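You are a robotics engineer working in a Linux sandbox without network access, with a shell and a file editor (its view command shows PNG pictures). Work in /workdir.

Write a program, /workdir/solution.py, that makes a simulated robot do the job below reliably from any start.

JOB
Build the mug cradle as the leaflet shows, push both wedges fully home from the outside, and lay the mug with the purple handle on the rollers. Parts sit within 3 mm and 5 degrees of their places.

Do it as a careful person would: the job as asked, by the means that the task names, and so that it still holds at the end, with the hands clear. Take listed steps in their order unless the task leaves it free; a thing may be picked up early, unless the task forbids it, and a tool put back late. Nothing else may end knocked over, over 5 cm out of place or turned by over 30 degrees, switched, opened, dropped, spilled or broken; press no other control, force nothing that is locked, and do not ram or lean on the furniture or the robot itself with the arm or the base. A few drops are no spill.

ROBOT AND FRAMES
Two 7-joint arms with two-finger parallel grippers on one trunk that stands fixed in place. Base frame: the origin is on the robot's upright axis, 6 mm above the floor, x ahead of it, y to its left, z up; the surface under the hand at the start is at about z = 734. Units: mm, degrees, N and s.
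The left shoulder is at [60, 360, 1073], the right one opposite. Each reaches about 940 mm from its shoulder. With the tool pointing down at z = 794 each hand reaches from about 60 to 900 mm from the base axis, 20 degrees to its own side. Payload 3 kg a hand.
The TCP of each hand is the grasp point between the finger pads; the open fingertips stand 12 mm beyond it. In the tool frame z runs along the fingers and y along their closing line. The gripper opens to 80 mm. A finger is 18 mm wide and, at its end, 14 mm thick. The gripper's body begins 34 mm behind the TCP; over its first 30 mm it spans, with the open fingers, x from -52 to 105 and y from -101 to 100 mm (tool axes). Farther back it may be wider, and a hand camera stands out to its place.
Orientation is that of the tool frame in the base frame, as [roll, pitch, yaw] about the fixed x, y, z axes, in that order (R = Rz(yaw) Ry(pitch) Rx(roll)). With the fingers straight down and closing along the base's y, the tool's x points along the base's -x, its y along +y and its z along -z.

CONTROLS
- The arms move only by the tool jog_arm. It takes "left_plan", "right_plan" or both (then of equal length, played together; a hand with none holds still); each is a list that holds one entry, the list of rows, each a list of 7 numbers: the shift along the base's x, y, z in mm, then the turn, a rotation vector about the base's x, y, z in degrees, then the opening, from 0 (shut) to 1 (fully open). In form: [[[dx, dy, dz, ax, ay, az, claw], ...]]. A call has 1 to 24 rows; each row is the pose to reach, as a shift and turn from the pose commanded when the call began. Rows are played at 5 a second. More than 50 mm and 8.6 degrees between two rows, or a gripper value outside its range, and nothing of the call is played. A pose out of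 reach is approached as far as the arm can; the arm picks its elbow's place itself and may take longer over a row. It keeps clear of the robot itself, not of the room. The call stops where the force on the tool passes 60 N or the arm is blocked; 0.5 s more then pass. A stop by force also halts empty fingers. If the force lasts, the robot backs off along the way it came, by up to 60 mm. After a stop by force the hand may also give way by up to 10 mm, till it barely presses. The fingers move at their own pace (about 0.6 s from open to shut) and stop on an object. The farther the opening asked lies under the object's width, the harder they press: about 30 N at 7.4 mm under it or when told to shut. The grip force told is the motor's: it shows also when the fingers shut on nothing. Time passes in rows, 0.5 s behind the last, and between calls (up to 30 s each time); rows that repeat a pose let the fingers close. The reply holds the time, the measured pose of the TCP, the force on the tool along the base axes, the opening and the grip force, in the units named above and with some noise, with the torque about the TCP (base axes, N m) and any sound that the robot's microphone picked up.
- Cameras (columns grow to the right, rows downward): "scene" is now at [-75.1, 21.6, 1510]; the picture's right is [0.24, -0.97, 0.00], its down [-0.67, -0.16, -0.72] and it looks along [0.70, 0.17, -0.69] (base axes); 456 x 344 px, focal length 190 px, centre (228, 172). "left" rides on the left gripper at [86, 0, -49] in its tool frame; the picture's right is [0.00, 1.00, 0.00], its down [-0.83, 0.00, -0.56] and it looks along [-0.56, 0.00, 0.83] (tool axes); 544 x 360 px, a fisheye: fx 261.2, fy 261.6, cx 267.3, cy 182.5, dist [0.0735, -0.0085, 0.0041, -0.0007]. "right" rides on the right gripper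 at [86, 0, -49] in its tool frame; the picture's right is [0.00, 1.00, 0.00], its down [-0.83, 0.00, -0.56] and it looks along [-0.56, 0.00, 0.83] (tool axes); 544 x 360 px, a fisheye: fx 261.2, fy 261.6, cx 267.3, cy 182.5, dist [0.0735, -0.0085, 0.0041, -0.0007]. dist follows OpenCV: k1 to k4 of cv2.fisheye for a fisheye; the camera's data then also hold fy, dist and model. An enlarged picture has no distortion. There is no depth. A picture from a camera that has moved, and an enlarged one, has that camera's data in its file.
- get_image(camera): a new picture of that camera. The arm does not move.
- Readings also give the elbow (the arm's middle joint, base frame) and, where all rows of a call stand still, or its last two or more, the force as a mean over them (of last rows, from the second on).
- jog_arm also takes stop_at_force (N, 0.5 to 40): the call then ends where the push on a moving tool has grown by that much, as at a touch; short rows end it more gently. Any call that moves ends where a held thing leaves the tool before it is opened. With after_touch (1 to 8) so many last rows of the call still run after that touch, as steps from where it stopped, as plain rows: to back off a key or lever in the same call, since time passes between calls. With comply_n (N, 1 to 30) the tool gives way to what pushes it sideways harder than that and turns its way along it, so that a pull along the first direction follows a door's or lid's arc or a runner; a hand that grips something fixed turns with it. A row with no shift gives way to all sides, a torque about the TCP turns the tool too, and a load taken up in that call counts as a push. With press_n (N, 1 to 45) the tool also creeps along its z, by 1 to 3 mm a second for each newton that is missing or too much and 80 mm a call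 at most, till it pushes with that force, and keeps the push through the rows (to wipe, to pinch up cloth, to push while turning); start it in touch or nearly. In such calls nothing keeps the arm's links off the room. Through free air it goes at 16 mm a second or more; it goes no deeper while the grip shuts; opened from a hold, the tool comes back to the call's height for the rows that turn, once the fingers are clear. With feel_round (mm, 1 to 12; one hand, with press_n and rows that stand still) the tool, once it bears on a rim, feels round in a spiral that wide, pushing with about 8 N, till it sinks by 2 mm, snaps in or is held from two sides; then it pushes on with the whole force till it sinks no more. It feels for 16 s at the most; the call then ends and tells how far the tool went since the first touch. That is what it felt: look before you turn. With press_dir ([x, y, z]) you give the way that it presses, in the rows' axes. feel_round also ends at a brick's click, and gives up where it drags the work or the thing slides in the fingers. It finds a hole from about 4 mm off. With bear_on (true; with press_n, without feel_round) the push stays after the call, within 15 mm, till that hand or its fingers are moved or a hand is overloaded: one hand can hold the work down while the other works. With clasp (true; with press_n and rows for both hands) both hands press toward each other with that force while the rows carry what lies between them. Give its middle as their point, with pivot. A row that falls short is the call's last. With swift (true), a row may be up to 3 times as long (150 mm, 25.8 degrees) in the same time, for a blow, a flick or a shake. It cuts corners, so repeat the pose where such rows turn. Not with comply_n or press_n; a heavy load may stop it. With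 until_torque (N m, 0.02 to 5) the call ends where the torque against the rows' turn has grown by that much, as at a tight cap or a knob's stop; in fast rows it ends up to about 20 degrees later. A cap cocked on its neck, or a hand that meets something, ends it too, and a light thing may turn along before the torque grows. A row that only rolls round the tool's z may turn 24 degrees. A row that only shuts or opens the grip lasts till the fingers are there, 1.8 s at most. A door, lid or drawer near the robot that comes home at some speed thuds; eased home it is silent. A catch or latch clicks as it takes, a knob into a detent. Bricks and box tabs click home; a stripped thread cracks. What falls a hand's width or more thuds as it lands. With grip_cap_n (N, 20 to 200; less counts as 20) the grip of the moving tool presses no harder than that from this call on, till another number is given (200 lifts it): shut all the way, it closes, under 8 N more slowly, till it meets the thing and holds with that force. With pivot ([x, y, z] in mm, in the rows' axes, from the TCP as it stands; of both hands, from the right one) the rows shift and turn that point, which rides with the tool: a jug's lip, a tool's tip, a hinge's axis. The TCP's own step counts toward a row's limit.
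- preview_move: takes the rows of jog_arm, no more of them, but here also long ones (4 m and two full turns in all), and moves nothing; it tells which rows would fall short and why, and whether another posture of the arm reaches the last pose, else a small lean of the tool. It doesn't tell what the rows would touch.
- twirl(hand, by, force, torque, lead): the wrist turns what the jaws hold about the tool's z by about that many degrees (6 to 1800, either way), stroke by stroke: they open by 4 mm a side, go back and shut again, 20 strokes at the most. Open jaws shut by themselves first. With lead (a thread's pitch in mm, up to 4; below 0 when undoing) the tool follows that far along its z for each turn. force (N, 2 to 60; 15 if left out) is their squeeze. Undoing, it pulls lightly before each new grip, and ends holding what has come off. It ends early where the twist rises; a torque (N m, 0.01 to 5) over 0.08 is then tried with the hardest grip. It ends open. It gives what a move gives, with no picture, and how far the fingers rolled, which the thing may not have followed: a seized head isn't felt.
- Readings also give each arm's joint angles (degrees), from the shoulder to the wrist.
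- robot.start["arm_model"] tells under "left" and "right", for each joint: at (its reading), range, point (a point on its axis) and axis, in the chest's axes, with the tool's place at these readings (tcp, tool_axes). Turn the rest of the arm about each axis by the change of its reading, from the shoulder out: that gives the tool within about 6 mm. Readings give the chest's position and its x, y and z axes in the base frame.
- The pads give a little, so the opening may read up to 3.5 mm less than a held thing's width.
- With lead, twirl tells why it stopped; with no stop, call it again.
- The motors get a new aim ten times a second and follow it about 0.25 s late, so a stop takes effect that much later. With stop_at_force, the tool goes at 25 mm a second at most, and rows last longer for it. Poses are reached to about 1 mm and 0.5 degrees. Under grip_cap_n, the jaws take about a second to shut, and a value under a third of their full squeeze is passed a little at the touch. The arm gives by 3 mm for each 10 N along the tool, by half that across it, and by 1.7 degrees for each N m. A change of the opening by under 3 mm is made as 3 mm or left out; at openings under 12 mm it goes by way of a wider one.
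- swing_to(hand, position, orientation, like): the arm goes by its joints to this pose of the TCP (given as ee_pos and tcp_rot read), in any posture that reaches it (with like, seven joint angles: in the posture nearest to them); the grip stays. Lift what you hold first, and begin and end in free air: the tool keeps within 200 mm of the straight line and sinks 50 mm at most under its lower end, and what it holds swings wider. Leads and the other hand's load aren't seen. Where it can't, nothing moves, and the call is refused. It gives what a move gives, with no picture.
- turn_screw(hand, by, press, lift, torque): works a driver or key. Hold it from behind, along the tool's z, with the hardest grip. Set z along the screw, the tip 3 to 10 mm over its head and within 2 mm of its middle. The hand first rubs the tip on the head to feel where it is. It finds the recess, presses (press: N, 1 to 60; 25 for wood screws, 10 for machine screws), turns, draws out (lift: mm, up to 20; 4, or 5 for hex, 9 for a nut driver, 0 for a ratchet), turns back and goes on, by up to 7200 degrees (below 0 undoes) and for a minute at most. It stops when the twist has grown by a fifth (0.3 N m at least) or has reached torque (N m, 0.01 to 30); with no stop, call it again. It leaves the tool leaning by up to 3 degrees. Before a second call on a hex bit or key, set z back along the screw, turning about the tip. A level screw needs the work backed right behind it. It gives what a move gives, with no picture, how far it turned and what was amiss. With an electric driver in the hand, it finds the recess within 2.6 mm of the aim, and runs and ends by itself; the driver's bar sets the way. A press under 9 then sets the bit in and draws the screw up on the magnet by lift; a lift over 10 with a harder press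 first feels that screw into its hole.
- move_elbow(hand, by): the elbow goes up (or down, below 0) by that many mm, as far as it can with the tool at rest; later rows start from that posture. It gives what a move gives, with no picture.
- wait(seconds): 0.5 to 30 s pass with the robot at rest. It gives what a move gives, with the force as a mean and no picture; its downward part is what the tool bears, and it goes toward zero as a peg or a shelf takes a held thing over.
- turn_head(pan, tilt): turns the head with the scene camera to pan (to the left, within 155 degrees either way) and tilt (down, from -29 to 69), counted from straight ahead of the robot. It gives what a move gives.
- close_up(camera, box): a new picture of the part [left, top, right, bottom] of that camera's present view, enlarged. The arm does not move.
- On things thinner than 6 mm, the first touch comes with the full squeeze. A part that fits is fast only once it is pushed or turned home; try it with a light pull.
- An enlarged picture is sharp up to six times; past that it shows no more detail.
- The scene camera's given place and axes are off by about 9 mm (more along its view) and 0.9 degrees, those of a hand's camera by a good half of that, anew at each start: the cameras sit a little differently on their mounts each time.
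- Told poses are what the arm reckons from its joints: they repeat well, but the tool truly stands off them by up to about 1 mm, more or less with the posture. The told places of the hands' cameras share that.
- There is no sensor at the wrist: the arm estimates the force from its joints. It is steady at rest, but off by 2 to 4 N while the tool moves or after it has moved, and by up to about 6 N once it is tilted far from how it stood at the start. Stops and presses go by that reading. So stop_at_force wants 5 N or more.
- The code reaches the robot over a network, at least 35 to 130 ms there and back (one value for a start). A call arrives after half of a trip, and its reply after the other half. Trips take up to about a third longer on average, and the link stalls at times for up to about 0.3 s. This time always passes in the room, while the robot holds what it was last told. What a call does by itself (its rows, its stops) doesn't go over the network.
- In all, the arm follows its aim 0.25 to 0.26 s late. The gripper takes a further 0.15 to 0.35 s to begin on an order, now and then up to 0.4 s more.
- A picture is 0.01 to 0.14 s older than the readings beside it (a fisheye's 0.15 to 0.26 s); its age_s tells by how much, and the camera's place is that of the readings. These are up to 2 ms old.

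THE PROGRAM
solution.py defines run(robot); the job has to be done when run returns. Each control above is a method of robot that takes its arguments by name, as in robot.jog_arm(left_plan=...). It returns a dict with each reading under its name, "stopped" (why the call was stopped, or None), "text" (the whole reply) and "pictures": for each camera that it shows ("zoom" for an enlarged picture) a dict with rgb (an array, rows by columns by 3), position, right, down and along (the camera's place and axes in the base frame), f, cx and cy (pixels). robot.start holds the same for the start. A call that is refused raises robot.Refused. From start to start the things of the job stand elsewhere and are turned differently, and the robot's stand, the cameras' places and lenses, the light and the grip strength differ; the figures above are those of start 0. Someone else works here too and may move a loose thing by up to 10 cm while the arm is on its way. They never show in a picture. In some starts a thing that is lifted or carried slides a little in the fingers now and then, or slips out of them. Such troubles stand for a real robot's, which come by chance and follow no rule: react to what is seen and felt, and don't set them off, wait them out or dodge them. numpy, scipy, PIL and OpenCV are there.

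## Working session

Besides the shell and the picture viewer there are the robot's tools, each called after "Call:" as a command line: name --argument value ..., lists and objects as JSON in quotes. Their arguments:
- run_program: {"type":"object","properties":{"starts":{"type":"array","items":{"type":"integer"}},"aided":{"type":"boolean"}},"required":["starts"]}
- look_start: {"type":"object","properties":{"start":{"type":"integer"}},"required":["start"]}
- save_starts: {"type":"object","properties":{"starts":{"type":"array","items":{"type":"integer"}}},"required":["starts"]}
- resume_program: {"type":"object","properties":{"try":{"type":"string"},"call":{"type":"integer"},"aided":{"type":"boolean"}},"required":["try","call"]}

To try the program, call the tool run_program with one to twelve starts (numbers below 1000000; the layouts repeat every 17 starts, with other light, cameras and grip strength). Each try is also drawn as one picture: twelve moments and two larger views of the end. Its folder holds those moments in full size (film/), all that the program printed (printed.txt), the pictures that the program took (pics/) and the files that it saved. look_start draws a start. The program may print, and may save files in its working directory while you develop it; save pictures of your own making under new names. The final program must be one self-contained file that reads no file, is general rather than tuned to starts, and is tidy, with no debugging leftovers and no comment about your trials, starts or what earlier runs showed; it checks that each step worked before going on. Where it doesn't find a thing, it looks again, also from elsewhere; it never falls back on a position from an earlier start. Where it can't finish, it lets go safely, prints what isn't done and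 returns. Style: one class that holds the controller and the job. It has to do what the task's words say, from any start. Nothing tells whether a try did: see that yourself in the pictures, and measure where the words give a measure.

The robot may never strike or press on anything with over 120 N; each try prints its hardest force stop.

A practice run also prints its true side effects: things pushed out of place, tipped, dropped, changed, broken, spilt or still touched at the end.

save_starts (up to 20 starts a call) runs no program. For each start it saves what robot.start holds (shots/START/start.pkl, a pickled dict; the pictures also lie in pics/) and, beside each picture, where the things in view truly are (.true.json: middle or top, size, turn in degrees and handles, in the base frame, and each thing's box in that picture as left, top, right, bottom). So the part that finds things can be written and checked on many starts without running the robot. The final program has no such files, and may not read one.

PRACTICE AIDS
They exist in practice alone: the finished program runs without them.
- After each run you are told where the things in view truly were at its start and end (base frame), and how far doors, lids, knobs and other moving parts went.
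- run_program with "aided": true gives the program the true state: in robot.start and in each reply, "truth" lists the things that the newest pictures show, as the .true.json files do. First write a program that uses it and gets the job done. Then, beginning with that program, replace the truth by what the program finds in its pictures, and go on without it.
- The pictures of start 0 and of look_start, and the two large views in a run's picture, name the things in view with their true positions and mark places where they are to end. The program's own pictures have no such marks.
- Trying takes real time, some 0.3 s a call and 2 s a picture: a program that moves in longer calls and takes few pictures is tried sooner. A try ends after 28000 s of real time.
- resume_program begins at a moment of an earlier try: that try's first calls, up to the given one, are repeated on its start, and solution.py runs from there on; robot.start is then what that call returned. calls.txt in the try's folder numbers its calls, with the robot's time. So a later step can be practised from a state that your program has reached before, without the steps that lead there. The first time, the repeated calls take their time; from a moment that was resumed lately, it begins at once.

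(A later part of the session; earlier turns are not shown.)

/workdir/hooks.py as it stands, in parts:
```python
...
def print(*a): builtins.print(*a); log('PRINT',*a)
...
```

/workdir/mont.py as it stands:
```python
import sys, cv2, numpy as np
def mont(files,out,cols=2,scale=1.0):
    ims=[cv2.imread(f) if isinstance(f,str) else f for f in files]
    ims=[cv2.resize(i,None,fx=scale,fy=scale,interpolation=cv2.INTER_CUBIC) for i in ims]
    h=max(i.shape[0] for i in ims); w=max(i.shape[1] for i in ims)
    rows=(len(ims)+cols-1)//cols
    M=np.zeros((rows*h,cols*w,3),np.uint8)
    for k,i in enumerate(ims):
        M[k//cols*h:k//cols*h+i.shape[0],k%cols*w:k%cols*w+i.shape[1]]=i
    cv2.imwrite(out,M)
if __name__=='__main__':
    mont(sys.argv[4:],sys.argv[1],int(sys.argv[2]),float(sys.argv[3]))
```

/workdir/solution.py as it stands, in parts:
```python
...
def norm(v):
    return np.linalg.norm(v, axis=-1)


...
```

```bash
cd /workdir && sed -n 1560,1860p solution.py
```

```text
        """The base with the parts that are on it, as one thing."""
        members = [self.base, *(seat.part for seat in self.seats if seat.part)]
        frames = [inverse(self.base.pose) @ thing.pose for thing in members]
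        shapes = [placed(t.shape, frame_of(*f[:3, :3].T, f[:3, 3] / t.scale)) for t, f in zip(members, frames)]
        return copy_of(self.base, shape=joined(*shapes), members=members, frames=frames,
                       leeway=np.array([5, 5, 0.02, 0.01, 0.01, 3]))

    def fit_cradle(self, views, *held):
        """Measures the base, the parts on it and a held part anew: the base stands loose, and the parts have play."""
        cradle, others = self.cradle(), [thing for thing in self.known()[1:] if not thing.seat]
        options = [copy_of(cradle), copy_of(cradle)]
        for option, reach in zip(options, (3, 10)):
            fit(views, [option], others, (reach, 0.5 * reach, 1.5, 0.8))
        cradle = max(options, key=lambda option: option.support)
        if cradle.support < 0.45:
            raise Setback("the cradle is no longer as it was")
        self.base.pose, fitted = cradle.pose, [copy_of(cradle, shape=self.base.shape)]
        for part, frame in zip(cradle.members[1:], cradle.frames[1:]):
            part.pose, place = self.nearest_place(part, part.seat, cradle.pose @ frame)
            fitted.append(copy_of(part, anchor=place, leeway=np.array([0.3, 0.3, 0.2, 0.4, 0.4, 0.4])))
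        for part in held:
            self.fit_held(views, part)
            fitted.append(copy_of(part, leeway=np.full(6, 0.5)))
        fit(views, fitted, [thing for thing in others if not thing.holder], (2, 1.2, 0.8, 0.5))
        for thing, seen in zip([*cradle.members, *held], fitted):
            thing.pose, thing.support = seen.pose, seen.support

    def lower(self, part):
        """Lets the held part sink until it rests on what is under it."""
        hand, ground, tool = part.holder, self.ground(), self.aim[part.holder]
        sink = min(above(ground.fine, world_cloud(part, tool @ part.pose)),
                   headroom(ground, hand, tool, part.grip.width))
        self.move(hand, shift(z=-sink) @ tool, stop_at_force=6)

    def put_down(self, part, place):
        tips = tipping(part, place, self.pose_of(part))[::-1]
        self.carry(part, shift(z=25) @ (tips[0] if tips else place))
        if tips:
            self.play(part.holder, [pose @ inverse(part.pose) for pose in tips], stop_at_force=12)
        self.watch_held(part, [part.holder])
        self.lower(part)
        self.let_go(part)
        self.lose(part)

    def lay_down(self, plan):
        if self.has_room(self.ground(), plan.part, [plan.place]):
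            self.put_down(plan.part, plan.place)
        else:
            self.set_aside(plan.part)

    def turn_over(self, plan):
        part, plan.retries = plan.part, 0
        tools = [pose @ inverse(part.pose) for pose in plan.poses]
        if not (self.move(plan.hand, tools[0]) and self.play(plan.hand, tools[1:19])
                and self.play(plan.hand, tools[19:])):
            self.watch_held(part, [plan.hand])
            raise Setback("it could not be turned over")
        self.let_go(part)
        self.lose(part)
        part.last_seen = centre(part, plan.place)

    def measure(self, part):
        """Looks at a part on or near the cradle from both hands; returns its pose."""
        views = [self.zoom(hand, centre(part, self.pose_of(part)), part.radius + 38) for hand in SIDE]
        self.fit_cradle(views, *[part] * bool(part.holder))
        return self.pose_of(part)

    def enter(self, part, seat, variant):
        """Lines the held part up and leads it in; backs out again if it does not get there."""
        for _ in range(3):
            self.ease(part, self.way_in(seat, variant, seat.entry))
            if norm(offset(self.measure(part), self.way_in(seat, variant, seat.entry))) < 2:
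                break
        self.ease(part, self.way_in(seat, variant, seat.entry - 2.5))
        before = self.aim[part.holder]
        self.ease(part, self.way_in(seat, variant, seat.short), stop_at_force=7)
        try:
            miss, twist = self.off_seat(part, seat, self.measure(part), seat.short)
        except Setback:
            miss = twist = np.inf
        if miss > 2 or twist > 4:
            self.move(part.holder, shift(*self.base.pose[:3, :3] @ seat.way * 6) @ before, 8)
        return miss <= 2 and twist <= 4

    def push_home(self, wedge, seat):
        """Pushes a wedge in with one finger while the other one backs the tenon."""
        k, hand_costs = wedge.scale, dict.fromkeys(SIDE, 0.0)
        width = (WEDGE_HEAD + 2 * CHEEK_HALF) * k
        grips = pinches([width / 2 - WEDGE_HEAD * k, 0, 14 * k], X, -Z, width, 4, span(30, 10))
        plan = cheapest(self.ground(wedge), copy_of(wedge, grips=grips), [seat.place()], hand_costs, True)
        if np.isinf(plan.cost):
            raise Setback("no hand gets to it to push it home")
        target = seat.place() @ plan.grip.pose
        self.jaws[plan.hand] = width + 40
        self.travel(plan.hand, shift(z=25) @ target)
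        if self.move(plan.hand, target, stop_at_force=6):
            self.set_jaws(plan.hand, 0)
            wedge.pose = self.way_in(seat, turn(), max(self.state[plan.hand + "_opening"] - width, 0))
            self.set_jaws(plan.hand, width + 40)
        self.move(plan.hand, shift(z=45) @ target, 15)

    def drag(self, plan):
        """Shifts a part that no grip gets at into the open, with the shut fingertips; its neighbours may move along."""
        part, hand = plan.part, plan.hand
        touch, middle = part.pose @ plan.grip.pose, world_cloud(part, part.pose).mean(0)
        part.drawn_to = [*part.drawn_to, middle + plan.way]
        self.jaws[hand] = 0
        if self.travel(hand, shift(z=15) @ touch):
            self.move(hand, shift(z=-7 * plan.presses) @ touch, 3, stop_at_force=5)
            self.move(hand, shift(z=-1.5 * plan.presses) @ self.aim[hand])
            self.move(hand, shift(*plan.way) @ self.aim[hand], 8, stop_at_force=15)
            self.move(hand, shift(z=30) @ self.aim[hand], 10)
        for other in self.loose_parts():
            if norm(centre(other, other.pose) - middle) < part.radius + other.radius:
                self.lose(other)
        part.last_seen += plan.way

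    def regrip(self, part, grip, lay):
        """Lets the mug down, lying like `lay`, and swings the hand round its handle without leaving it."""
        hand, pose = part.holder, self.pose_of(part)
        if angle(pose[2, :3], lay[2, :3]) > 6 or not is_borne(self.ground(), part, pose):
            self.carry(part, shift(z=25) @ self.nearest_free_place(part, [(lay, 0)]))
        self.lower(part)
        pose = self.pose_of(part)
        self.set_jaws(hand, grip.width + SLACK_TO_LEAVE)
        self.move(hand, pose @ grip.pose, stop_at_force=15)
        part.pose, part.grip = inverse(self.tool(hand)) @ pose, grip
        self.set_jaws(hand, 0)

    def approach(self, part, seat, variant):
        """Carries a part over the cradle, and lets it down once the other hand has seen where that stands."""
        watcher = OTHER[part.holder]
        entry, inside, outside = (self.way_in(seat, variant, d) for d in (seat.entry, seat.short, seat.entry + 16))
        over = shift(z=16) @ outside
        self.carry(part, over)
        self.face(watcher, world_cloud(part, entry)[::4], *seat.post,
                  clear_of=[pose @ inverse(part.pose) for pose in (entry, inside, shift(z=45) @ inside, outside, over)])
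        self.fit_cradle([self.zoom(watcher, self.base.pose[:3, 3] + 35 * Z, 165)])
        self.watch_held(part, SIDE)
        self.carry(part, self.way_in(seat, variant, seat.entry + 16))

    def insert(self, plan):
        part, hand, seat, variant = plan.part, plan.hand, plan.seat, plan.variant
        tips = tipping(part, self.pose_of(part), seat.place())
        if tips and not self.play(hand, [pose @ inverse(part.pose) for pose in tips]):
            plan.retries = 0
            self.watch_held(part, [hand])
        if part.heavy and norm(turn_of(part.pose @ plan.last_grip.pose)) > 4:
            self.regrip(part, plan.last_grip, seat.place())
        self.approach(part, seat, variant)
        for _ in range(4):
            self.measure(part)
            if self.enter(part, seat, variant):
                break
        else:
            raise Setback("it does not go in")
        self.let_go(part)
        part.pose = shift(z=-seat.short * seat.way[2]) @ part.pose
        self.finish(part, seat)

    def finish(self, part, seat):
        if seat.kind == "wedge":
            self.push_home(part, seat)
        part.seat, seat.part = seat, part
        self.measure(part)
        if not self.holds(seat, 0.5):
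            raise Setback("it does not sit in its place")

    def holds(self, seat, least_support):
        """Whether a part, just measured, sits in its place. If not, its step counts as not done."""
        part = seat.part
        miss, twist = self.off_seat(part, seat, part.pose)
        least_support, least_to_keep = (0.6, 0.3) if seat.kind == "wedge" else (least_support, 0.75)
        if part.support < least_support or miss > 2.5 or twist > 4:
            part.seat = seat.part = None
            if part.support < least_to_keep:
                self.lose(part)
        return seat.part is not None

    def survey(self):
        """Looks the cradle over, wherever it stands now; tells whether all its parts sit in their places.
        The rollers cannot be seen under the mug, but its place tells theirs."""
        for radius, swing in ((165, 0), (260, 0), (165, 25), (260, -25)):
            views = self.look_round(self.base.pose[:3, 3] + 35 * Z, radius, swing)
            cradle, reach = self.cradle(), span(radius - 150, 4)
            found = likeliest(views, cradle, [cradle.pose @ turn(z=yaw) for yaw in span(45, 3)],
                              grid(reach, reach, [0]), 3)
            for guess in [cradle, *found]:
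                fit(views, [guess])
            best = max([cradle, *found], key=lambda guess: guess.support)
            if best.support > 0.55:
                for thing, frame in zip(cradle.members, cradle.frames):
                    thing.pose = best.pose @ frame
                self.fit_cradle(views)
                covered = {"roller"} if self.seats[-1].part else set()
                return all([self.holds(seat, 0.35) for seat in self.seats if seat.part and seat.kind not in covered])
        raise Setback("the cradle cannot be made out")

    def nearest_free_place(self, part, lays):
        """Where a held part can be laid with its grip, away from where the hand has failed to get with it."""
        hand, ground, pose = part.holder, self.ground(), self.pose_of(part)
        places, costs = self.free_places(copy_of(part, lays=lays))
        costs += strain(hand, places @ inverse(part.pose)) + norm(places[:, :3, 3] - pose[:3, 3]) / 200
        costs += sum(10 * (norm(places[:, :2, 3] - missed) < 120) for missed in part.missed)
        for i in np.argsort(costs)[:np.isfinite(costs).sum()]:
            poses = laying(part, pose, places[i])
            tools = np.array(poses) @ inverse(part.pose)
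            if (np.isfinite(strain(hand, tools)).all() and self.has_room(ground, part, poses)
                    and all(headroom(ground, hand, tool, part.grip.width + SLACK_TO_LEAVE) > -3 for tool in tools)):
                return places[i]
        raise Setback(f"there is no room to lay the {part.name} down")

    def set_aside(self, part):
        self.put_down(part, self.nearest_free_place(part, [*part.lays, (self.pose_of(part), 10)]))

    # ------------------------------------------------------------ the job

    def advance(self, seat):
        """Takes the next step toward filling a seat."""
        for part in self.things:
            if part.holder and part.plan.seat is seat and part.plan.retries > 0:
                part.plan.retries -= 1
                return part.plan.action(part.plan)
            if part.holder:
                self.set_aside(part)
        self.find_missing(seat.kind)
        own = [part for part in self.loose_parts() if part.name == seat.kind]
        for part in own:
            miss, twist = self.off_seat(part, seat, part.pose)
            if (miss < 20 and twist < 15) if seat.kind == "wedge" else (miss < 2.5 and twist < 4):
                self.face("left", part.pose[None, :3, 3], *seat.post)
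                return self.finish(part, seat)
        wanted = [part for part in self.loose_parts() if self.lies_on_base(part)] or own
        for plans in self.plans(seat, wanted):
            if plans := [plan for plan in plans if np.isfinite(plan.cost)]:
                plan = min(plans, key=lambda p: p.cost + norm(p.part.pose[:3, 3] - seat.place()[:3, 3]) / 200)
                if plan.action == self.drag:
                    return self.drag(plan)
                plan.part.plan = copy_of(plan, seat=seat, retries=2 if plan.part.heavy else 1)
                self.take(plan.hand, plan.part, plan.grip)
                return plan.action(plan.part.plan)
        for part in wanted:
            self.lose(part)
        raise Setback(f"there is no way to take the {wanted[0].name}")

    def mount(self, seat):
        """Works on a seat until it is filled, or until an earlier one has come undone."""
        in_order, setbacks = True, []
        for _ in range(16):
            try:
                if not in_order:
                    self.survey()
                    in_order = True
                if seat.part or seat is not self.open_seats()[0]:
                    return
                self.advance(seat)
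                if seat.part:
                    return
            except Setback as setback:
                print(f"{seat.name}: {setback}")
                in_order, setbacks = False, [*setbacks, str(setback)]
                if setbacks.count(str(setback)) > 3:
                    break
        raise Setback(f"the {seat.name} could not be put in place")

    def loose_parts(self):
        kinds = {seat.kind for seat in self.open_seats()}
        return [part for part in self.known() if part.name in kinds and not part.seat]

    def open_seats(self):
        return [seat for seat in self.seats if not seat.part]

    def withdraw(self):
        """Lays down whatever the hands still hold, at worst where they are, and takes them clear."""
        for hand, way in product(SIDE, (self.set_aside, self.set_aside, self.lower, self.let_go)):
            with suppress(Setback):
                if self.load(hand):
                    way(self.load(hand))
        for hand in SIDE:
            with suppress(Setback):
                self.park(hand)

    def build(self):
        try:
            self.take_stock()
            self.seats = self.list_seats()
            for _ in range(2 * len(self.seats)):
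                if not self.open_seats() and self.survey():
                    break
                self.mount(self.open_seats()[0])
        except Setback as setback:
            print(setback)
        self.withdraw()
        undone = [seat.name for seat in self.open_seats()] if self.seats else ["all steps"]
        print("Not done: " + ", ".join(undone) if undone else "The cradle is built and the mug lies on it.")


def run(robot):
    CradleBuilder(robot).build()
```

Call:
run_program --starts '[400,401,402,403,404,405]'

```text
start 400: the program ran to its end; ended at 572 s after 375 calls; force stops 0; side effects: none; picture: runs/047_start400/film.png
truly, at the start (base frame, mm): cradle cheek middle [782.0, 299.0, 811.0], turned -86.0 degrees; rubber roller middle [812.0, -62.0, 763.0], turned 4.0 degrees; cradle cheek middle [786.0, 242.0, 811.0], turned -86.0 degrees; rubber roller middle [816.0, -116.0, 763.0], turned 4.0 degrees; locking wedge middle [591.0, -103.0, 758.0], turned -9.0 degrees; hand rest middle [638.0, 75.0, 755.0], turned -84.0 degrees; blank mug with a purple handle middle [637.0, 371.0, 794.0], turned -15.0 degrees; roller rest middle [814.0, -89.0, 751.0], turned -86.0 degrees; cradle parts board middle [742.0, 82.0, 742.0], turned -86.0 degrees; cradle base middle [779.0, 85.0, 757.0], turned -86.0 degrees
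truly, at the end (base frame, mm): cradle cheek middle [773.0, 146.0, 813.0], turned -86.0 degrees; rubber roller middle [765.0, 84.0, 784.0], turned 94.0 degrees; locking wedge middle [720.0, 141.0, 864.0], turned 94.0 degrees; cradle cheek middle [782.0, 24.0, 813.0], turned -86.0 degrees; rubber roller middle [819.0, 88.0, 784.0], turned 94.0 degrees; locking wedge middle [728.0, 20.0, 864.0], turned -86.0 degrees; hand rest middle [724.0, 80.0, 853.0], turned -86.0 degrees; blank mug with a purple handle middle [792.0, 86.0, 847.0], turned -164.0 degrees
hand rest: the fingers do not get round the hand rest
hand rest: the hand rest has slipped out of the fingers
The cradle is built and the mug lies on it.

start 401: the program ran to its end; ended at 654 s after 412 calls; force stops 0; side effects: none; picture: runs/047_start401/film.png
truly, at the start (base frame, mm): cradle cheek middle [830.0, 249.0, 824.0], turned -89.0 degrees; rubber roller middle [878.0, -127.0, 775.0], turned -172.0 degrees; locking wedge middle [601.0, 221.0, 763.0], turned -38.0 degrees; cradle cheek middle [831.0, 190.0, 824.0], turned -89.0 degrees; rubber roller middle [840.0, -181.0, 774.0], turned 1.0 degrees; locking wedge middle [597.0, 88.0, 757.0], turned -99.0 degrees; hand rest middle [680.0, 26.0, 766.0], turned -87.0 degrees; blank mug with a purple handle middle [846.0, 378.0, 806.0], turned 68.0 degrees; cradle parts board middle [780.0, 27.0, 753.0], turned -89.0 degrees; roller rest middle [840.0, -155.0, 762.0], turned -89.0 degrees; cradle base middle [816.0, 27.0, 768.0], turned -89.0 degrees; slotted block middle [845.0, 219.0, 766.0], turned -89.0 degrees
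truly, at the end (base frame, mm): cradle cheek middle [813.0, 90.0, 826.0], turned -89.0 degrees; rubber roller middle [801.0, 27.0, 796.0], turned -89.0 degrees; locking wedge middle [760.0, -37.0, 879.0], turned -89.0 degrees; cradle cheek middle [815.0, -36.0, 826.0], turned -89.0 degrees; rubber roller middle [857.0, 27.0, 796.0], turned 91.0 degrees; locking wedge middle [758.0, 89.0, 879.0], turned 91.0 degrees; hand rest middle [759.0, 26.0, 867.0], turned -89.0 degrees; blank mug with a purple handle middle [829.0, 27.0, 861.0], turned 157.0 degrees
The cradle is built and the mug lies on it.

start 402: the program ran to its end; ended at 630 s after 433 calls; force stops 0; side effects: none; picture: runs/047_start402/film.png
truly, at the start (base frame, mm): cradle cheek middle [779.0, 273.0, 820.0], turned -86.0 degrees; rubber roller middle [807.0, -112.0, 774.0], turned 4.0 degrees; locking wedge middle [587.0, -10.0, 769.0], turned 161.0 degrees; cradle cheek middle [782.0, 218.0, 820.0], turned -86.0 degrees; rubber roller middle [810.0, -165.0, 774.0], turned 4.0 degrees; locking wedge middle [570.0, -67.0, 752.0], turned -114.0 degrees; hand rest middle [641.0, 39.0, 766.0], turned -84.0 degrees; blank mug with a purple handle middle [798.0, 395.0, 804.0], turned 24.0 degrees; roller rest middle [809.0, -139.0, 763.0], turned -86.0 degrees
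truly, at the end (base frame, mm): cradle cheek middle [771.0, 106.0, 822.0], turned -86.0 degrees; rubber roller middle [814.0, 50.0, 794.0], turned 93.0 degrees; locking wedge middle [726.0, -14.0, 872.0], turned -87.0 degrees; cradle cheek middle [778.0, -12.0, 822.0], turned -87.0 degrees; rubber roller middle [763.0, 46.0, 794.0], turned 94.0 degrees; locking wedge middle [719.0, 102.0, 872.0], turned 94.0 degrees; hand rest middle [723.0, 44.0, 861.0], turned -87.0 degrees; blank mug with a purple handle middle [788.0, 48.0, 855.0], turned -1.0 degrees
mug: the mug is no longer where it was
The cradle is built and the mug lies on it.

start 403: the program ran to its end; ended at 626 s after 400 calls; force stops 0; side effects: none; picture: runs/047_start403/film.png
truly, at the start (base frame, mm): cradle cheek middle [786.0, 311.0, 821.0], turned -83.0 degrees; rubber roller middle [917.0, -147.0, 770.0], turned -171.0 degrees; locking wedge middle [613.0, 294.0, 769.0], turned 76.0 degrees; cradle cheek middle [793.0, 255.0, 821.0], turned -83.0 degrees; rubber roller middle [841.0, -110.0, 774.0], turned 7.0 degrees; locking wedge middle [638.0, -135.0, 769.0], turned 99.0 degrees; hand rest middle [660.0, 78.0, 766.0], turned -81.0 degrees; blank mug with a purple handle middle [690.0, 419.0, 804.0], turned 176.0 degrees; slotted block middle [803.0, 285.0, 767.0], turned -83.0 degrees; cradle parts board middle [759.0, 91.0, 753.0], turned -83.0 degrees; cradle base middle [795.0, 95.0, 768.0], turned -83.0 degrees; roller rest middle [838.0, -80.0, 762.0], turned -83.0 degrees
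truly, at the end (base frame, mm): cradle cheek middle [786.0, 154.0, 823.0], turned -83.0 degrees; rubber roller middle [781.0, 94.0, 795.0], turned -83.0 degrees; locking wedge middle [734.0, 147.0, 873.0], turned 97.0 degrees; cradle cheek middle [801.0, 35.0, 823.0], turned -83.0 degrees; rubber roller middle [833.0, 100.0, 795.0], turned 97.0 degrees; locking wedge middle [748.0, 29.0, 873.0], turned -83.0 degrees; hand rest middle [741.0, 88.0, 862.0], turned -83.0 degrees; blank mug with a purple handle middle [807.0, 97.0, 857.0], turned 6.0 degrees
The cradle is built and the mug lies on it.

start 404: the program ran to its end; ended at 622 s after 402 calls; force stops 0; side effects: none; picture: runs/047_start404/film.png
truly, at the start (base frame, mm): cradle cheek middle [824.0, 359.0, 819.0], turned -85.0 degrees; rubber roller middle [866.0, -21.0, 769.0], turned 5.0 degrees; locking wedge middle [617.0, 181.0, 758.0], turned 47.0 degrees; cradle cheek middle [830.0, 300.0, 819.0], turned -85.0 degrees; rubber roller middle [872.0, -79.0, 769.0], turned 5.0 degrees; locking wedge middle [664.0, -38.0, 764.0], turned -171.0 degrees; hand rest middle [698.0, 121.0, 761.0], turned -83.0 degrees; blank mug with a purple handle middle [782.0, 505.0, 801.0], turned -133.0 degrees; roller rest middle [869.0, -49.0, 756.0], turned -85.0 degrees
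truly, at the end (base frame, mm): cradle cheek middle [823.0, 196.0, 821.0], turned -84.0 degrees; rubber roller middle [872.0, 138.0, 791.0], turned 96.0 degrees; locking wedge middle [768.0, 190.0, 874.0], turned 96.0 degrees; cradle cheek middle [836.0, 70.0, 821.0], turned -84.0 degrees; rubber roller middle [817.0, 131.0, 791.0], turned 96.0 degrees; locking wedge middle [781.0, 65.0, 874.0], turned -84.0 degrees; hand rest middle [775.0, 127.0, 862.0], turned -84.0 degrees; blank mug with a purple handle middle [845.0, 135.0, 856.0], turned 172.0 degrees
The cradle is built and the mug lies on it.

start 405: the program ran to its end; ended at 791 s after 451 calls; force stops 0; side effects: none; picture: runs/047_start405/film.png
truly, at the start (base frame, mm): cradle cheek middle [763.0, 258.0, 811.0], turned -90.0 degrees; rubber roller middle [769.0, -134.0, 762.0], turned 0.0 degrees; locking wedge middle [737.0, 156.0, 757.0], turned 170.0 degrees; cradle cheek middle [763.0, 200.0, 811.0], turned -90.0 degrees; rubber roller middle [769.0, -186.0, 762.0], turned 0.0 degrees; locking wedge middle [675.0, -250.0, 757.0], turned -119.0 degrees; hand rest middle [611.0, 30.0, 754.0], turned -88.0 degrees; blank mug with a purple handle middle [754.0, 408.0, 793.0], turned 99.0 degrees; slotted block middle [778.0, 229.0, 754.0], turned -90.0 degrees; cradle parts board middle [711.0, 30.0, 741.0], turned -90.0 degrees; roller rest middle [769.0, -160.0, 750.0], turned -90.0 degrees; cradle base middle [747.0, 30.0, 756.0], turned -90.0 degrees
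truly, at the end (base frame, mm): cradle cheek middle [745.0, 92.0, 813.0], turned -90.0 degrees; rubber roller middle [787.0, 30.0, 784.0], turned 90.0 degrees; locking wedge middle [690.0, 92.0, 865.0], turned 90.0 degrees; cradle cheek middle [745.0, -33.0, 813.0], turned -90.0 degrees; rubber roller middle [733.0, 30.0, 784.0], turned 90.0 degrees; locking wedge middle [691.0, -32.0, 865.0], turned -90.0 degrees; hand rest middle [690.0, 30.0, 853.0], turned -90.0 degrees; blank mug with a purple handle middle [760.0, 29.0, 847.0], turned -4.0 degrees
The cradle is built and the mug lies on it.
```

```bash
cd /workdir && for s in 400 401 402 403 404 405; do ls runs/047_start$s/pics/*zoom*.png | tail -2 | head -1; done > /tmp/l; python3 mont.py /tmp/m.jpg 3 0.8 $(cat /tmp/l); ls runs/047_start400 runs/047_start400/film
```

```text
runs/047_start400:
calls.txt
film
film.png
pics
printed.txt
solution.py

runs/047_start400/film:
00_0s.png
01_32s.png
02_55s.png
03_93s.png
04_117s.png
05_149s.png
06_189s.png
07_236s.png
08_297s.png
09_369s.png
10_462s.png
11_572s.png
```

View /tmp/m.jpg

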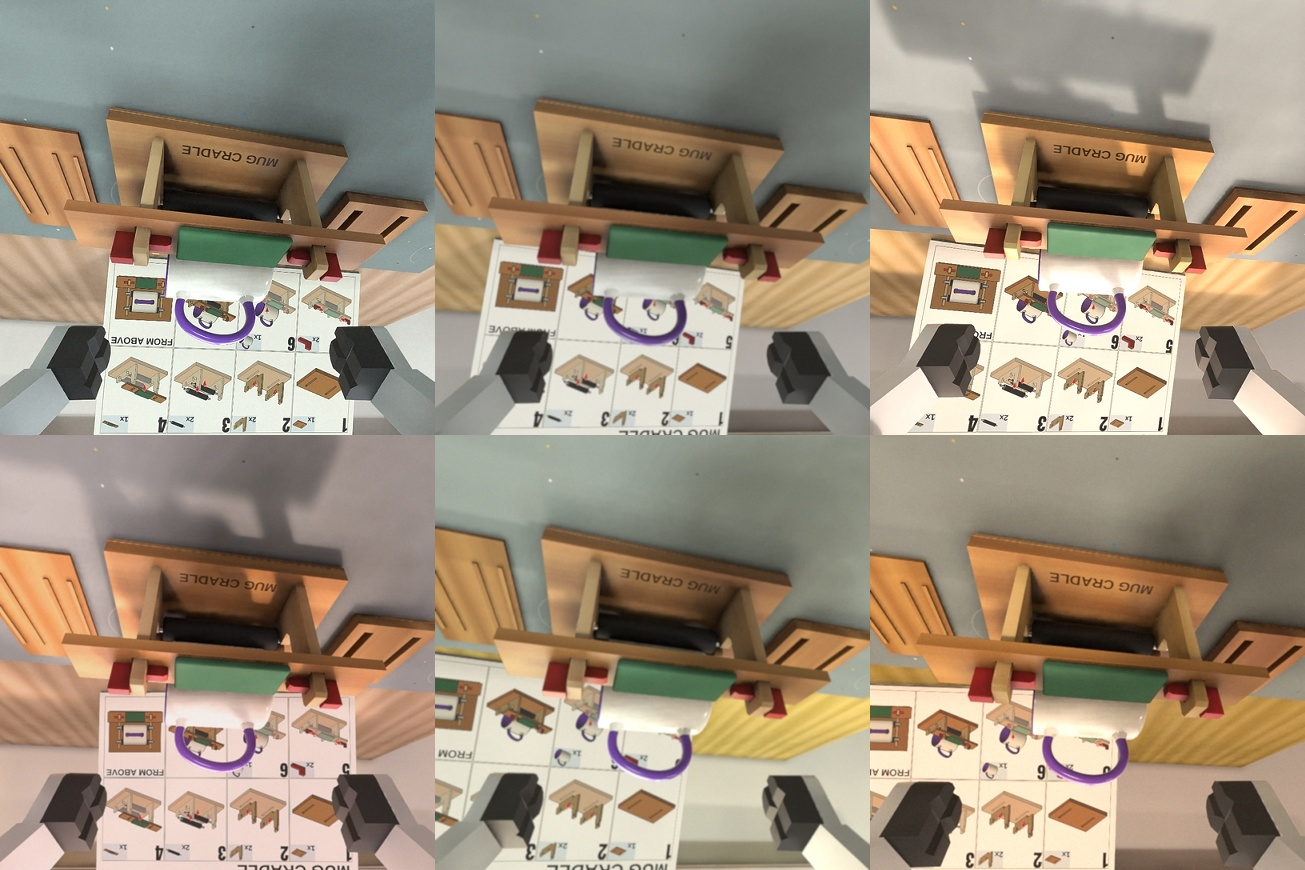

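View /workdir/runs/047_start400/film.png

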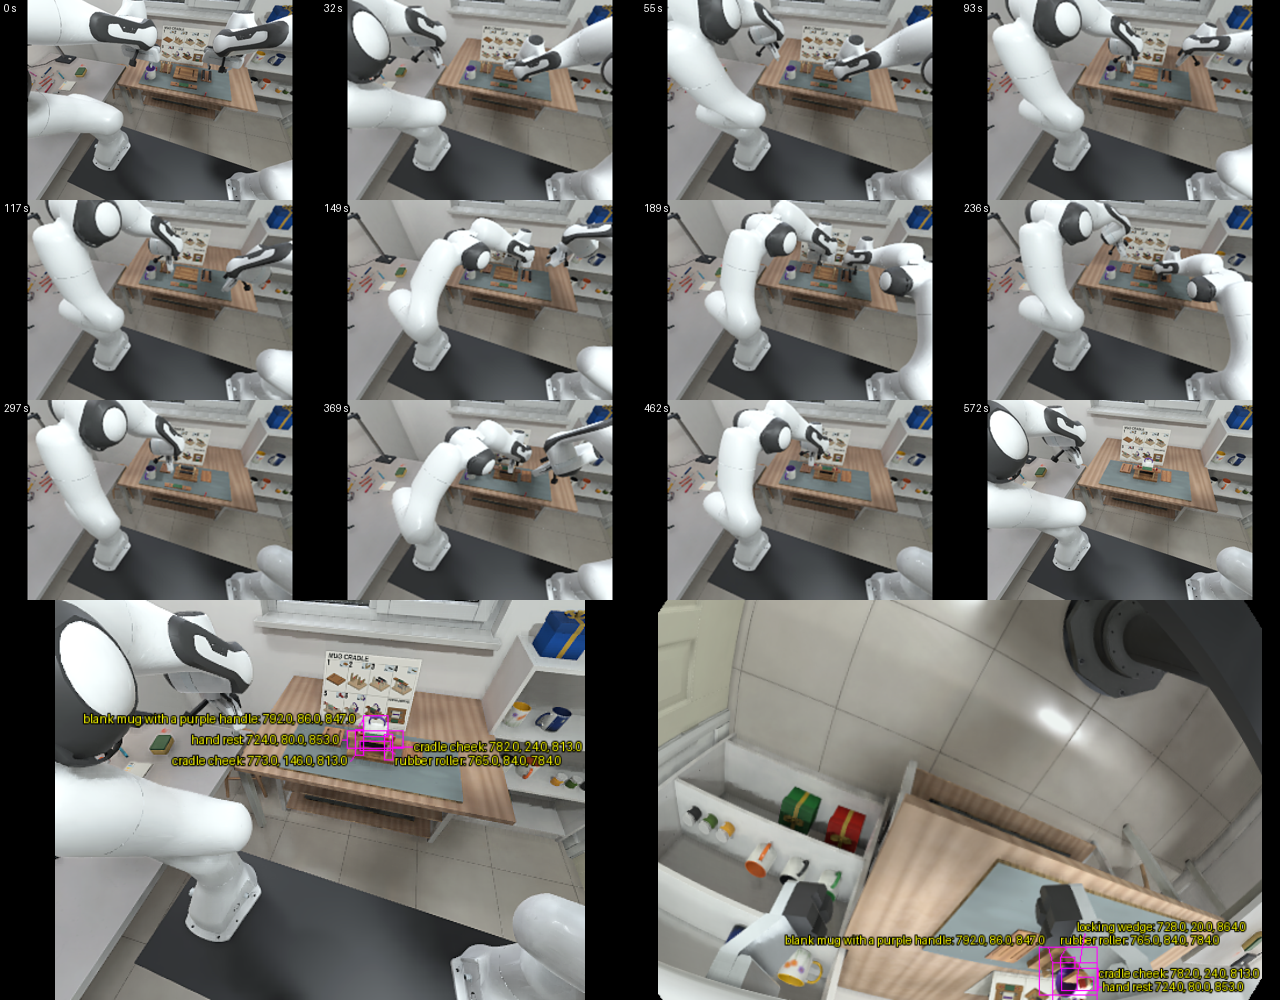

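```bash
cd /workdir && cat > chk.py <<'E'
"""End positions in the cradle's own frame: python3 chk.py < lines 'start cheek cheek roller roller wedge wedge rest mug'"""
import sys, numpy as np
for line in sys.stdin:
    v = line.split()
    if not v: continue
    p = np.array([[float(x) for x in t.split(",")] for t in v[1:]])
    c = p[:2][np.argsort(p[:2, 1])]; r = p[2:4][np.argsort(p[2:4, 0])]; w = p[4:6][np.argsort(p[4:6, 1])]
    y = c[1] - c[0]; k = np.linalg.norm(y) / 125.2; y /= np.linalg.norm(y); x = np.cross(y, [0, 0, 1])
    R = np.array([x, y, [0, 0, 1]]); o = c.mean(0)
    mid = np.array([(-83.95 + 54.5) / 2, 0, (107 - 13.9) / 2])
    want = np.array([[-27.35, 0, 16.9], [27.35, 0, 16.9], [-69.35, -62.0, 99.7], [-69.35, 62.0, 99.7], [-69.35, 0, 86.5],
                     [0, 0, 16.9 + 44.0 + 20.8]])
    got = (np.r_[r, w, p[6:]] - o) @ R.T
    print(v[0], "k=%.3f" % k, "off (roller roller wedge wedge rest mug):", np.linalg.norm(got - (want - mid) * k, axis=1).round(1))
E
python3 chk.py <<'E'
400 773,146,813 782,24,813 765,84,784 819,88,784 720,141,864 728,20,864 724,80,853 792,86,847
401 813,90,826 815,-36,826 801,27,796 857,27,796 760,-37,879 758,89,879 759,26,867 829,27,861
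402 771,106,822 778,-12,822 814,50,794 763,46,794 726,-14,872 719,102,872 723,44,861 788,48,855
403 786,154,823 801,35,823 781,94,795 833,100,795 734,147,873 748,29,873 741,88,862 807,97,857
404 823,196,821 836,70,821 872,138,791 817,131,791 768,190,874 781,65,874 775,127,862 845,135,856
405 745,92,813 745,-33,813 787,30,784 733,30,784 690,92,865 691,-32,865 690,30,853 760,29,847
E
cmp solution.py runs/047_start400/solution.py && echo same; grep -c hooks solution.py
```

```text
400 k=0.977 off (roller roller wedge wedge rest mug): [0.2 0.5 1.4 1.1 1.5 0.4]
401 k=1.007 off (roller roller wedge wedge rest mug): [0.4 1.  0.9 0.7 0.8 0.5]
402 k=0.944 off (roller roller wedge wedge rest mug): [0.5 0.7 0.7 0.7 1.3 0.5]
403 k=0.958 off (roller roller wedge wedge rest mug): [1.2 0.8 1.4 0.9 0.9 0.9]
404 k=1.012 off (roller roller wedge wedge rest mug): [0.7 0.7 0.8 0.8 0.8 1. ]
405 k=0.998 off (roller roller wedge wedge rest mug): [1.  0.8 1.3 1.3 0.7 1.2]
same
0
```

Call:
run_program --starts '[406,407,408,409,410,411]'

```text
start 406: the program ran to its end; ended at 663 s after 412 calls; force stops 0; side effects: none; picture: runs/048_start406/film.png
truly, at the start (base frame, mm): cradle cheek middle [794.0, 246.0, 816.0], turned -92.0 degrees; rubber roller middle [784.0, -137.0, 770.0], turned -2.0 degrees; locking wedge middle [670.0, 177.0, 764.0], turned -81.0 degrees; cradle cheek middle [792.0, 191.0, 816.0], turned -92.0 degrees; rubber roller middle [782.0, -191.0, 770.0], turned -2.0 degrees; locking wedge middle [669.0, -252.0, 764.0], turned -179.0 degrees; hand rest middle [635.0, 28.0, 762.0], turned -90.0 degrees; blank mug with a purple handle middle [720.0, 342.0, 799.0], turned -153.0 degrees; roller rest middle [783.0, -164.0, 758.0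], turned -92.0 degrees; cradle base middle [769.0, 23.0, 764.0], turned -92.0 degrees; cradle parts board middle [734.0, 24.0, 749.0], turned -92.0 degrees; slotted block middle [807.0, 218.0, 762.0], turned -92.0 degrees
truly, at the end (base frame, mm): cradle cheek middle [770.0, 83.0, 818.0], turned -92.0 degrees; rubber roller middle [807.0, 21.0, 790.0], turned 88.0 degrees; locking wedge middle [718.0, 85.0, 868.0], turned 88.0 degrees; cradle cheek middle [765.0, -36.0, 818.0], turned -92.0 degrees; rubber roller middle [755.0, 23.0, 790.0], turned 88.0 degrees; locking wedge middle [713.0, -34.0, 868.0], turned -92.0 degrees; hand rest middle [716.0, 25.0, 857.0], turned -92.0 degrees; blank mug with a purple handle middle [781.0, 23.0, 851.0], turned -87.0 degrees
right cheek: the cheek has slipped out of the fingers
left cheek: the cheek has slipped out of the fingers
The cradle is built and the mug lies on it.

start 407: the program ran to its end; ended at 506 s after 353 calls; force stops 0; side effects: none; picture: runs/048_start407/film.png
truly, at the start (base frame, mm): cradle cheek middle [846.0, 231.0, 819.0], turned -91.0 degrees; rubber roller middle [842.0, -158.0, 771.0], turned -1.0 degrees; locking wedge middle [729.0, 158.0, 766.0], turned 97.0 degrees; cradle cheek middle [844.0, 174.0, 819.0], turned -91.0 degrees; rubber roller middle [841.0, -218.0, 771.0], turned -1.0 degrees; locking wedge middle [814.0, -257.0, 766.0], turned -36.0 degrees; hand rest middle [685.0, 6.0, 763.0], turned -89.0 degrees; blank mug with a purple handle middle [706.0, 318.0, 801.0], turned -103.0 degrees; slotted block middle [859.0, 202.0, 763.0], turned -91.0 degrees
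truly, at the end (base frame, mm): cradle cheek middle [824.0, 64.0, 821.0], turned -91.0 degrees; rubber roller middle [809.0, 3.0, 792.0], turned 89.0 degrees; locking wedge middle [770.0, 65.0, 872.0], turned 89.0 degrees; cradle cheek middle [821.0, -58.0, 821.0], turned -91.0 degrees; rubber roller middle [864.0, 2.0, 792.0], turned 89.0 degrees; locking wedge middle [768.0, -57.0, 872.0], turned -91.0 degrees; hand rest middle [769.0, 4.0, 860.0], turned -91.0 degrees; blank mug with a purple handle middle [837.0, 3.0, 854.0], turned 179.0 degrees
The cradle is built and the mug lies on it.

start 408: the program ran to its end; ended at 536 s after 351 calls; force stops 0; side effects: none; picture: runs/048_start408/film.png
truly, at the start (base frame, mm): cradle cheek middle [757.0, 303.0, 810.0], turned -86.0 degrees; rubber roller middle [788.0, -86.0, 762.0], turned 4.0 degrees; locking wedge middle [627.0, 324.0, 756.0], turned -119.0 degrees; cradle cheek middle [761.0, 245.0, 810.0], turned -86.0 degrees; rubber roller middle [792.0, -138.0, 762.0], turned 4.0 degrees; locking wedge middle [598.0, 203.0, 756.0], turned -76.0 degrees; hand rest middle [621.0, 66.0, 753.0], turned -84.0 degrees; blank mug with a purple handle middle [668.0, 436.0, 793.0], turned 4.0 degrees; roller rest middle [790.0, -112.0, 750.0], turned -86.0 degrees; cradle parts board middle [720.0, 72.0, 740.0], turned -86.0 degrees; cradle base middle [756.0, 75.0, 756.0], turned -86.0 degrees
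truly, at the end (base frame, mm): cradle cheek middle [750.0, 137.0, 812.0], turned -86.0 degrees; rubber roller middle [796.0, 78.0, 783.0], turned 94.0 degrees; locking wedge middle [696.0, 132.0, 865.0], turned 94.0 degrees; cradle cheek middle [759.0, 13.0, 812.0], turned -86.0 degrees; rubber roller middle [741.0, 73.0, 783.0], turned 94.0 degrees; locking wedge middle [704.0, 9.0, 865.0], turned -86.0 degrees; hand rest middle [699.0, 71.0, 853.0], turned -86.0 degrees; blank mug with a purple handle middle [769.0, 76.0, 847.0], turned 6.0 degrees
The cradle is built and the mug lies on it.

start 409: the program ran to its end; ended at 483 s after 341 calls; force stops 0; side effects: none; picture: runs/048_start409/film.png
truly, at the start (base frame, mm): cradle cheek middle [774.0, 284.0, 810.0], turned -88.0 degrees; rubber roller middle [792.0, -83.0, 761.0], turned 2.0 degrees; locking wedge middle [617.0, 295.0, 756.0], turned 179.0 degrees; cradle cheek middle [776.0, 225.0, 810.0], turned -88.0 degrees; rubber roller middle [807.0, -143.0, 761.0], turned -177.0 degrees; locking wedge middle [562.0, -24.0, 752.0], turned -158.0 degrees; hand rest middle [630.0, 61.0, 753.0], turned -86.0 degrees; blank mug with a purple handle middle [699.0, 390.0, 793.0], turned -115.0 degrees; roller rest middle [793.0, -113.0, 749.0], turned -88.0 degrees; cradle base middle [765.0, 65.0, 755.0], turned -88.0 degrees; cradle parts board middle [730.0, 64.0, 739.0], turned -88.0 degrees; slotted block middle [790.0, 255.0, 753.0], turned -88.0 degrees
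truly, at the end (base frame, mm): cradle cheek middle [761.0, 128.0, 812.0], turned -88.0 degrees; rubber roller middle [806.0, 66.0, 783.0], turned 91.0 degrees; locking wedge middle [706.0, 126.0, 865.0], turned 92.0 degrees; cradle cheek middle [764.0, 2.0, 812.0], turned -88.0 degrees; rubber roller middle [750.0, 64.0, 783.0], turned -89.0 degrees; locking wedge middle [709.0, 1.0, 865.0], turned -88.0 degrees; hand rest middle [708.0, 63.0, 853.0], turned -89.0 degrees; blank mug with a purple handle middle [778.0, 66.0, 847.0], turned -101.0 degrees
The cradle is built and the mug lies on it.

start 410: the program ran to its end; ended at 663 s after 408 calls; force stops 0; side effects: none; picture: runs/048_start410/film.png
truly, at the start (base frame, mm): cradle cheek middle [803.0, 157.0, 820.0], turned -92.0 degrees; rubber roller middle [795.0, -210.0, 771.0], turned -2.0 degrees; locking wedge middle [564.0, -86.0, 747.0], turned 84.0 degrees; cradle cheek middle [800.0, 98.0, 820.0], turned -92.0 degrees; rubber roller middle [794.0, -264.0, 771.0], turned -2.0 degrees; locking wedge middle [815.0, -330.0, 765.0], turned -105.0 degrees; hand rest middle [644.0, -54.0, 762.0], turned -90.0 degrees; blank mug with a purple handle middle [711.0, 299.0, 803.0], turned -114.0 degrees; slotted block middle [816.0, 127.0, 763.0], turned -92.0 degrees; cradle base middle [779.0, -59.0, 765.0], turned -92.0 degrees; cradle parts board middle [744.0, -58.0, 749.0], turned -92.0 degrees; roller rest middle [795.0, -237.0, 758.0], turned -92.0 degrees
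truly, at the end (base frame, mm): cradle cheek middle [778.0, 5.0, 822.0], turned -92.0 degrees; rubber roller middle [819.0, -61.0, 792.0], turned 88.0 degrees; locking wedge middle [723.0, 6.0, 876.0], turned 88.0 degrees; cradle cheek middle [774.0, -122.0, 822.0], turned -92.0 degrees; rubber roller middle [764.0, -59.0, 792.0], turned 88.0 degrees; locking wedge middle [718.0, -120.0, 876.0], turned -92.0 degrees; hand rest middle [720.0, -57.0, 864.0], turned -92.0 degrees; blank mug with a purple handle middle [791.0, -59.0, 858.0], turned -8.0 degrees
mug: the mug has slipped out of the fingers
The cradle is built and the mug lies on it.

start 411: the program ran to its end; ended at 537 s after 348 calls; force stops 0; side effects: none; picture: runs/048_start411/film.png
truly, at the start (base frame, mm): cradle cheek middle [794.0, 219.0, 821.0], turned -93.0 degrees; rubber roller middle [781.0, -144.0, 775.0], turned -3.0 degrees; locking wedge middle [571.0, 185.0, 769.0], turned -131.0 degrees; cradle cheek middle [792.0, 163.0, 821.0], turned -93.0 degrees; rubber roller middle [838.0, -240.0, 771.0], turned -7.0 degrees; locking wedge middle [551.0, -152.0, 769.0], turned -41.0 degrees; hand rest middle [624.0, 13.0, 767.0], turned -91.0 degrees; blank mug with a purple handle middle [750.0, 431.0, 794.0], turned -100.0 degrees; roller rest middle [780.0, -172.0, 763.0], turned -93.0 degrees; cradle parts board middle [729.0, 8.0, 754.0], turned -93.0 degrees; cradle base middle [766.0, 6.0, 769.0], turned -93.0 degrees; slotted block middle [807.0, 190.0, 767.0], turned -93.0 degrees
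truly, at the end (base frame, mm): cradle cheek middle [767.0, 66.0, 823.0], turned -93.0 degrees; rubber roller middle [804.0, 4.0, 795.0], turned 87.0 degrees; locking wedge middle [715.0, 68.0, 873.0], turned 87.0 degrees; cradle cheek middle [761.0, -54.0, 823.0], turned -93.0 degrees; rubber roller middle [751.0, 5.0, 795.0], turned 87.0 degrees; locking wedge middle [709.0, -51.0, 873.0], turned -93.0 degrees; hand rest middle [711.0, 9.0, 862.0], turned -93.0 degrees; blank mug with a purple handle middle [778.0, 5.0, 856.0], turned -14.0 degrees
The cradle is built and the mug lies on it.
```

```bash
cd /workdir && python3 chk.py <<'E'
406 770,83,818 765,-36,818 807,21,790 755,23,790 718,85,868 713,-34,868 716,25,857 781,23,851
407 824,64,821 821,-58,821 809,3,792 864,2,792 770,65,872 768,-57,872 769,4,860 837,3,854
408 750,137,812 759,13,812 796,78,783 741,73,783 696,132,865 704,9,865 699,71,853 769,76,847
409 761,128,812 764,2,812 806,66,783 750,64,783 706,126,865 709,1,865 708,63,853 778,66,847
410 778,5,822 774,-122,822 819,-61,792 764,-59,792 723,6,876 718,-120,876 720,-57,864 791,-59,858
411 767,66,823 761,-54,823 804,4,795 751,5,795 715,68,873 709,-51,873 711,9,862 778,5,856
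E
for s in 406 407 408 409 410 411; do ls runs/048_start$s/pics/*zoom*.png | tail -2 | head -1; done > /tmp/l; python3 mont.py /tmp/m.jpg 3 0.8 $(cat /tmp/l)
for d in runs/047_start40? runs/048_start4??; do ls $d/pics/*zoom*.png | tail -3 | head -1; done > /tmp/l; python3 mont.py /tmp/m2.jpg 4 0.7 $(cat /tmp/l)
```

```text
406 k=0.951 off (roller roller wedge wedge rest mug): [1.1 1.  0.9 0.7 1.3 0.7]
407 k=0.975 off (roller roller wedge wedge rest mug): [1.2 0.5 1.2 1.1 0.4 1.3]
408 k=0.993 off (roller roller wedge wedge rest mug): [1.5 0.5 1.1 0.5 1.9 0.1]
409 k=1.007 off (roller roller wedge wedge rest mug): [1.1 1.4 0.6 0.5 1.1 1. ]
410 k=1.015 off (roller roller wedge wedge rest mug): [1.2 1.2 0.7 0.5 1.6 0.3]
411 k=0.960 off (roller roller wedge wedge rest mug): [1.9 0.6 1.1 1.1 1.  0.8]
```

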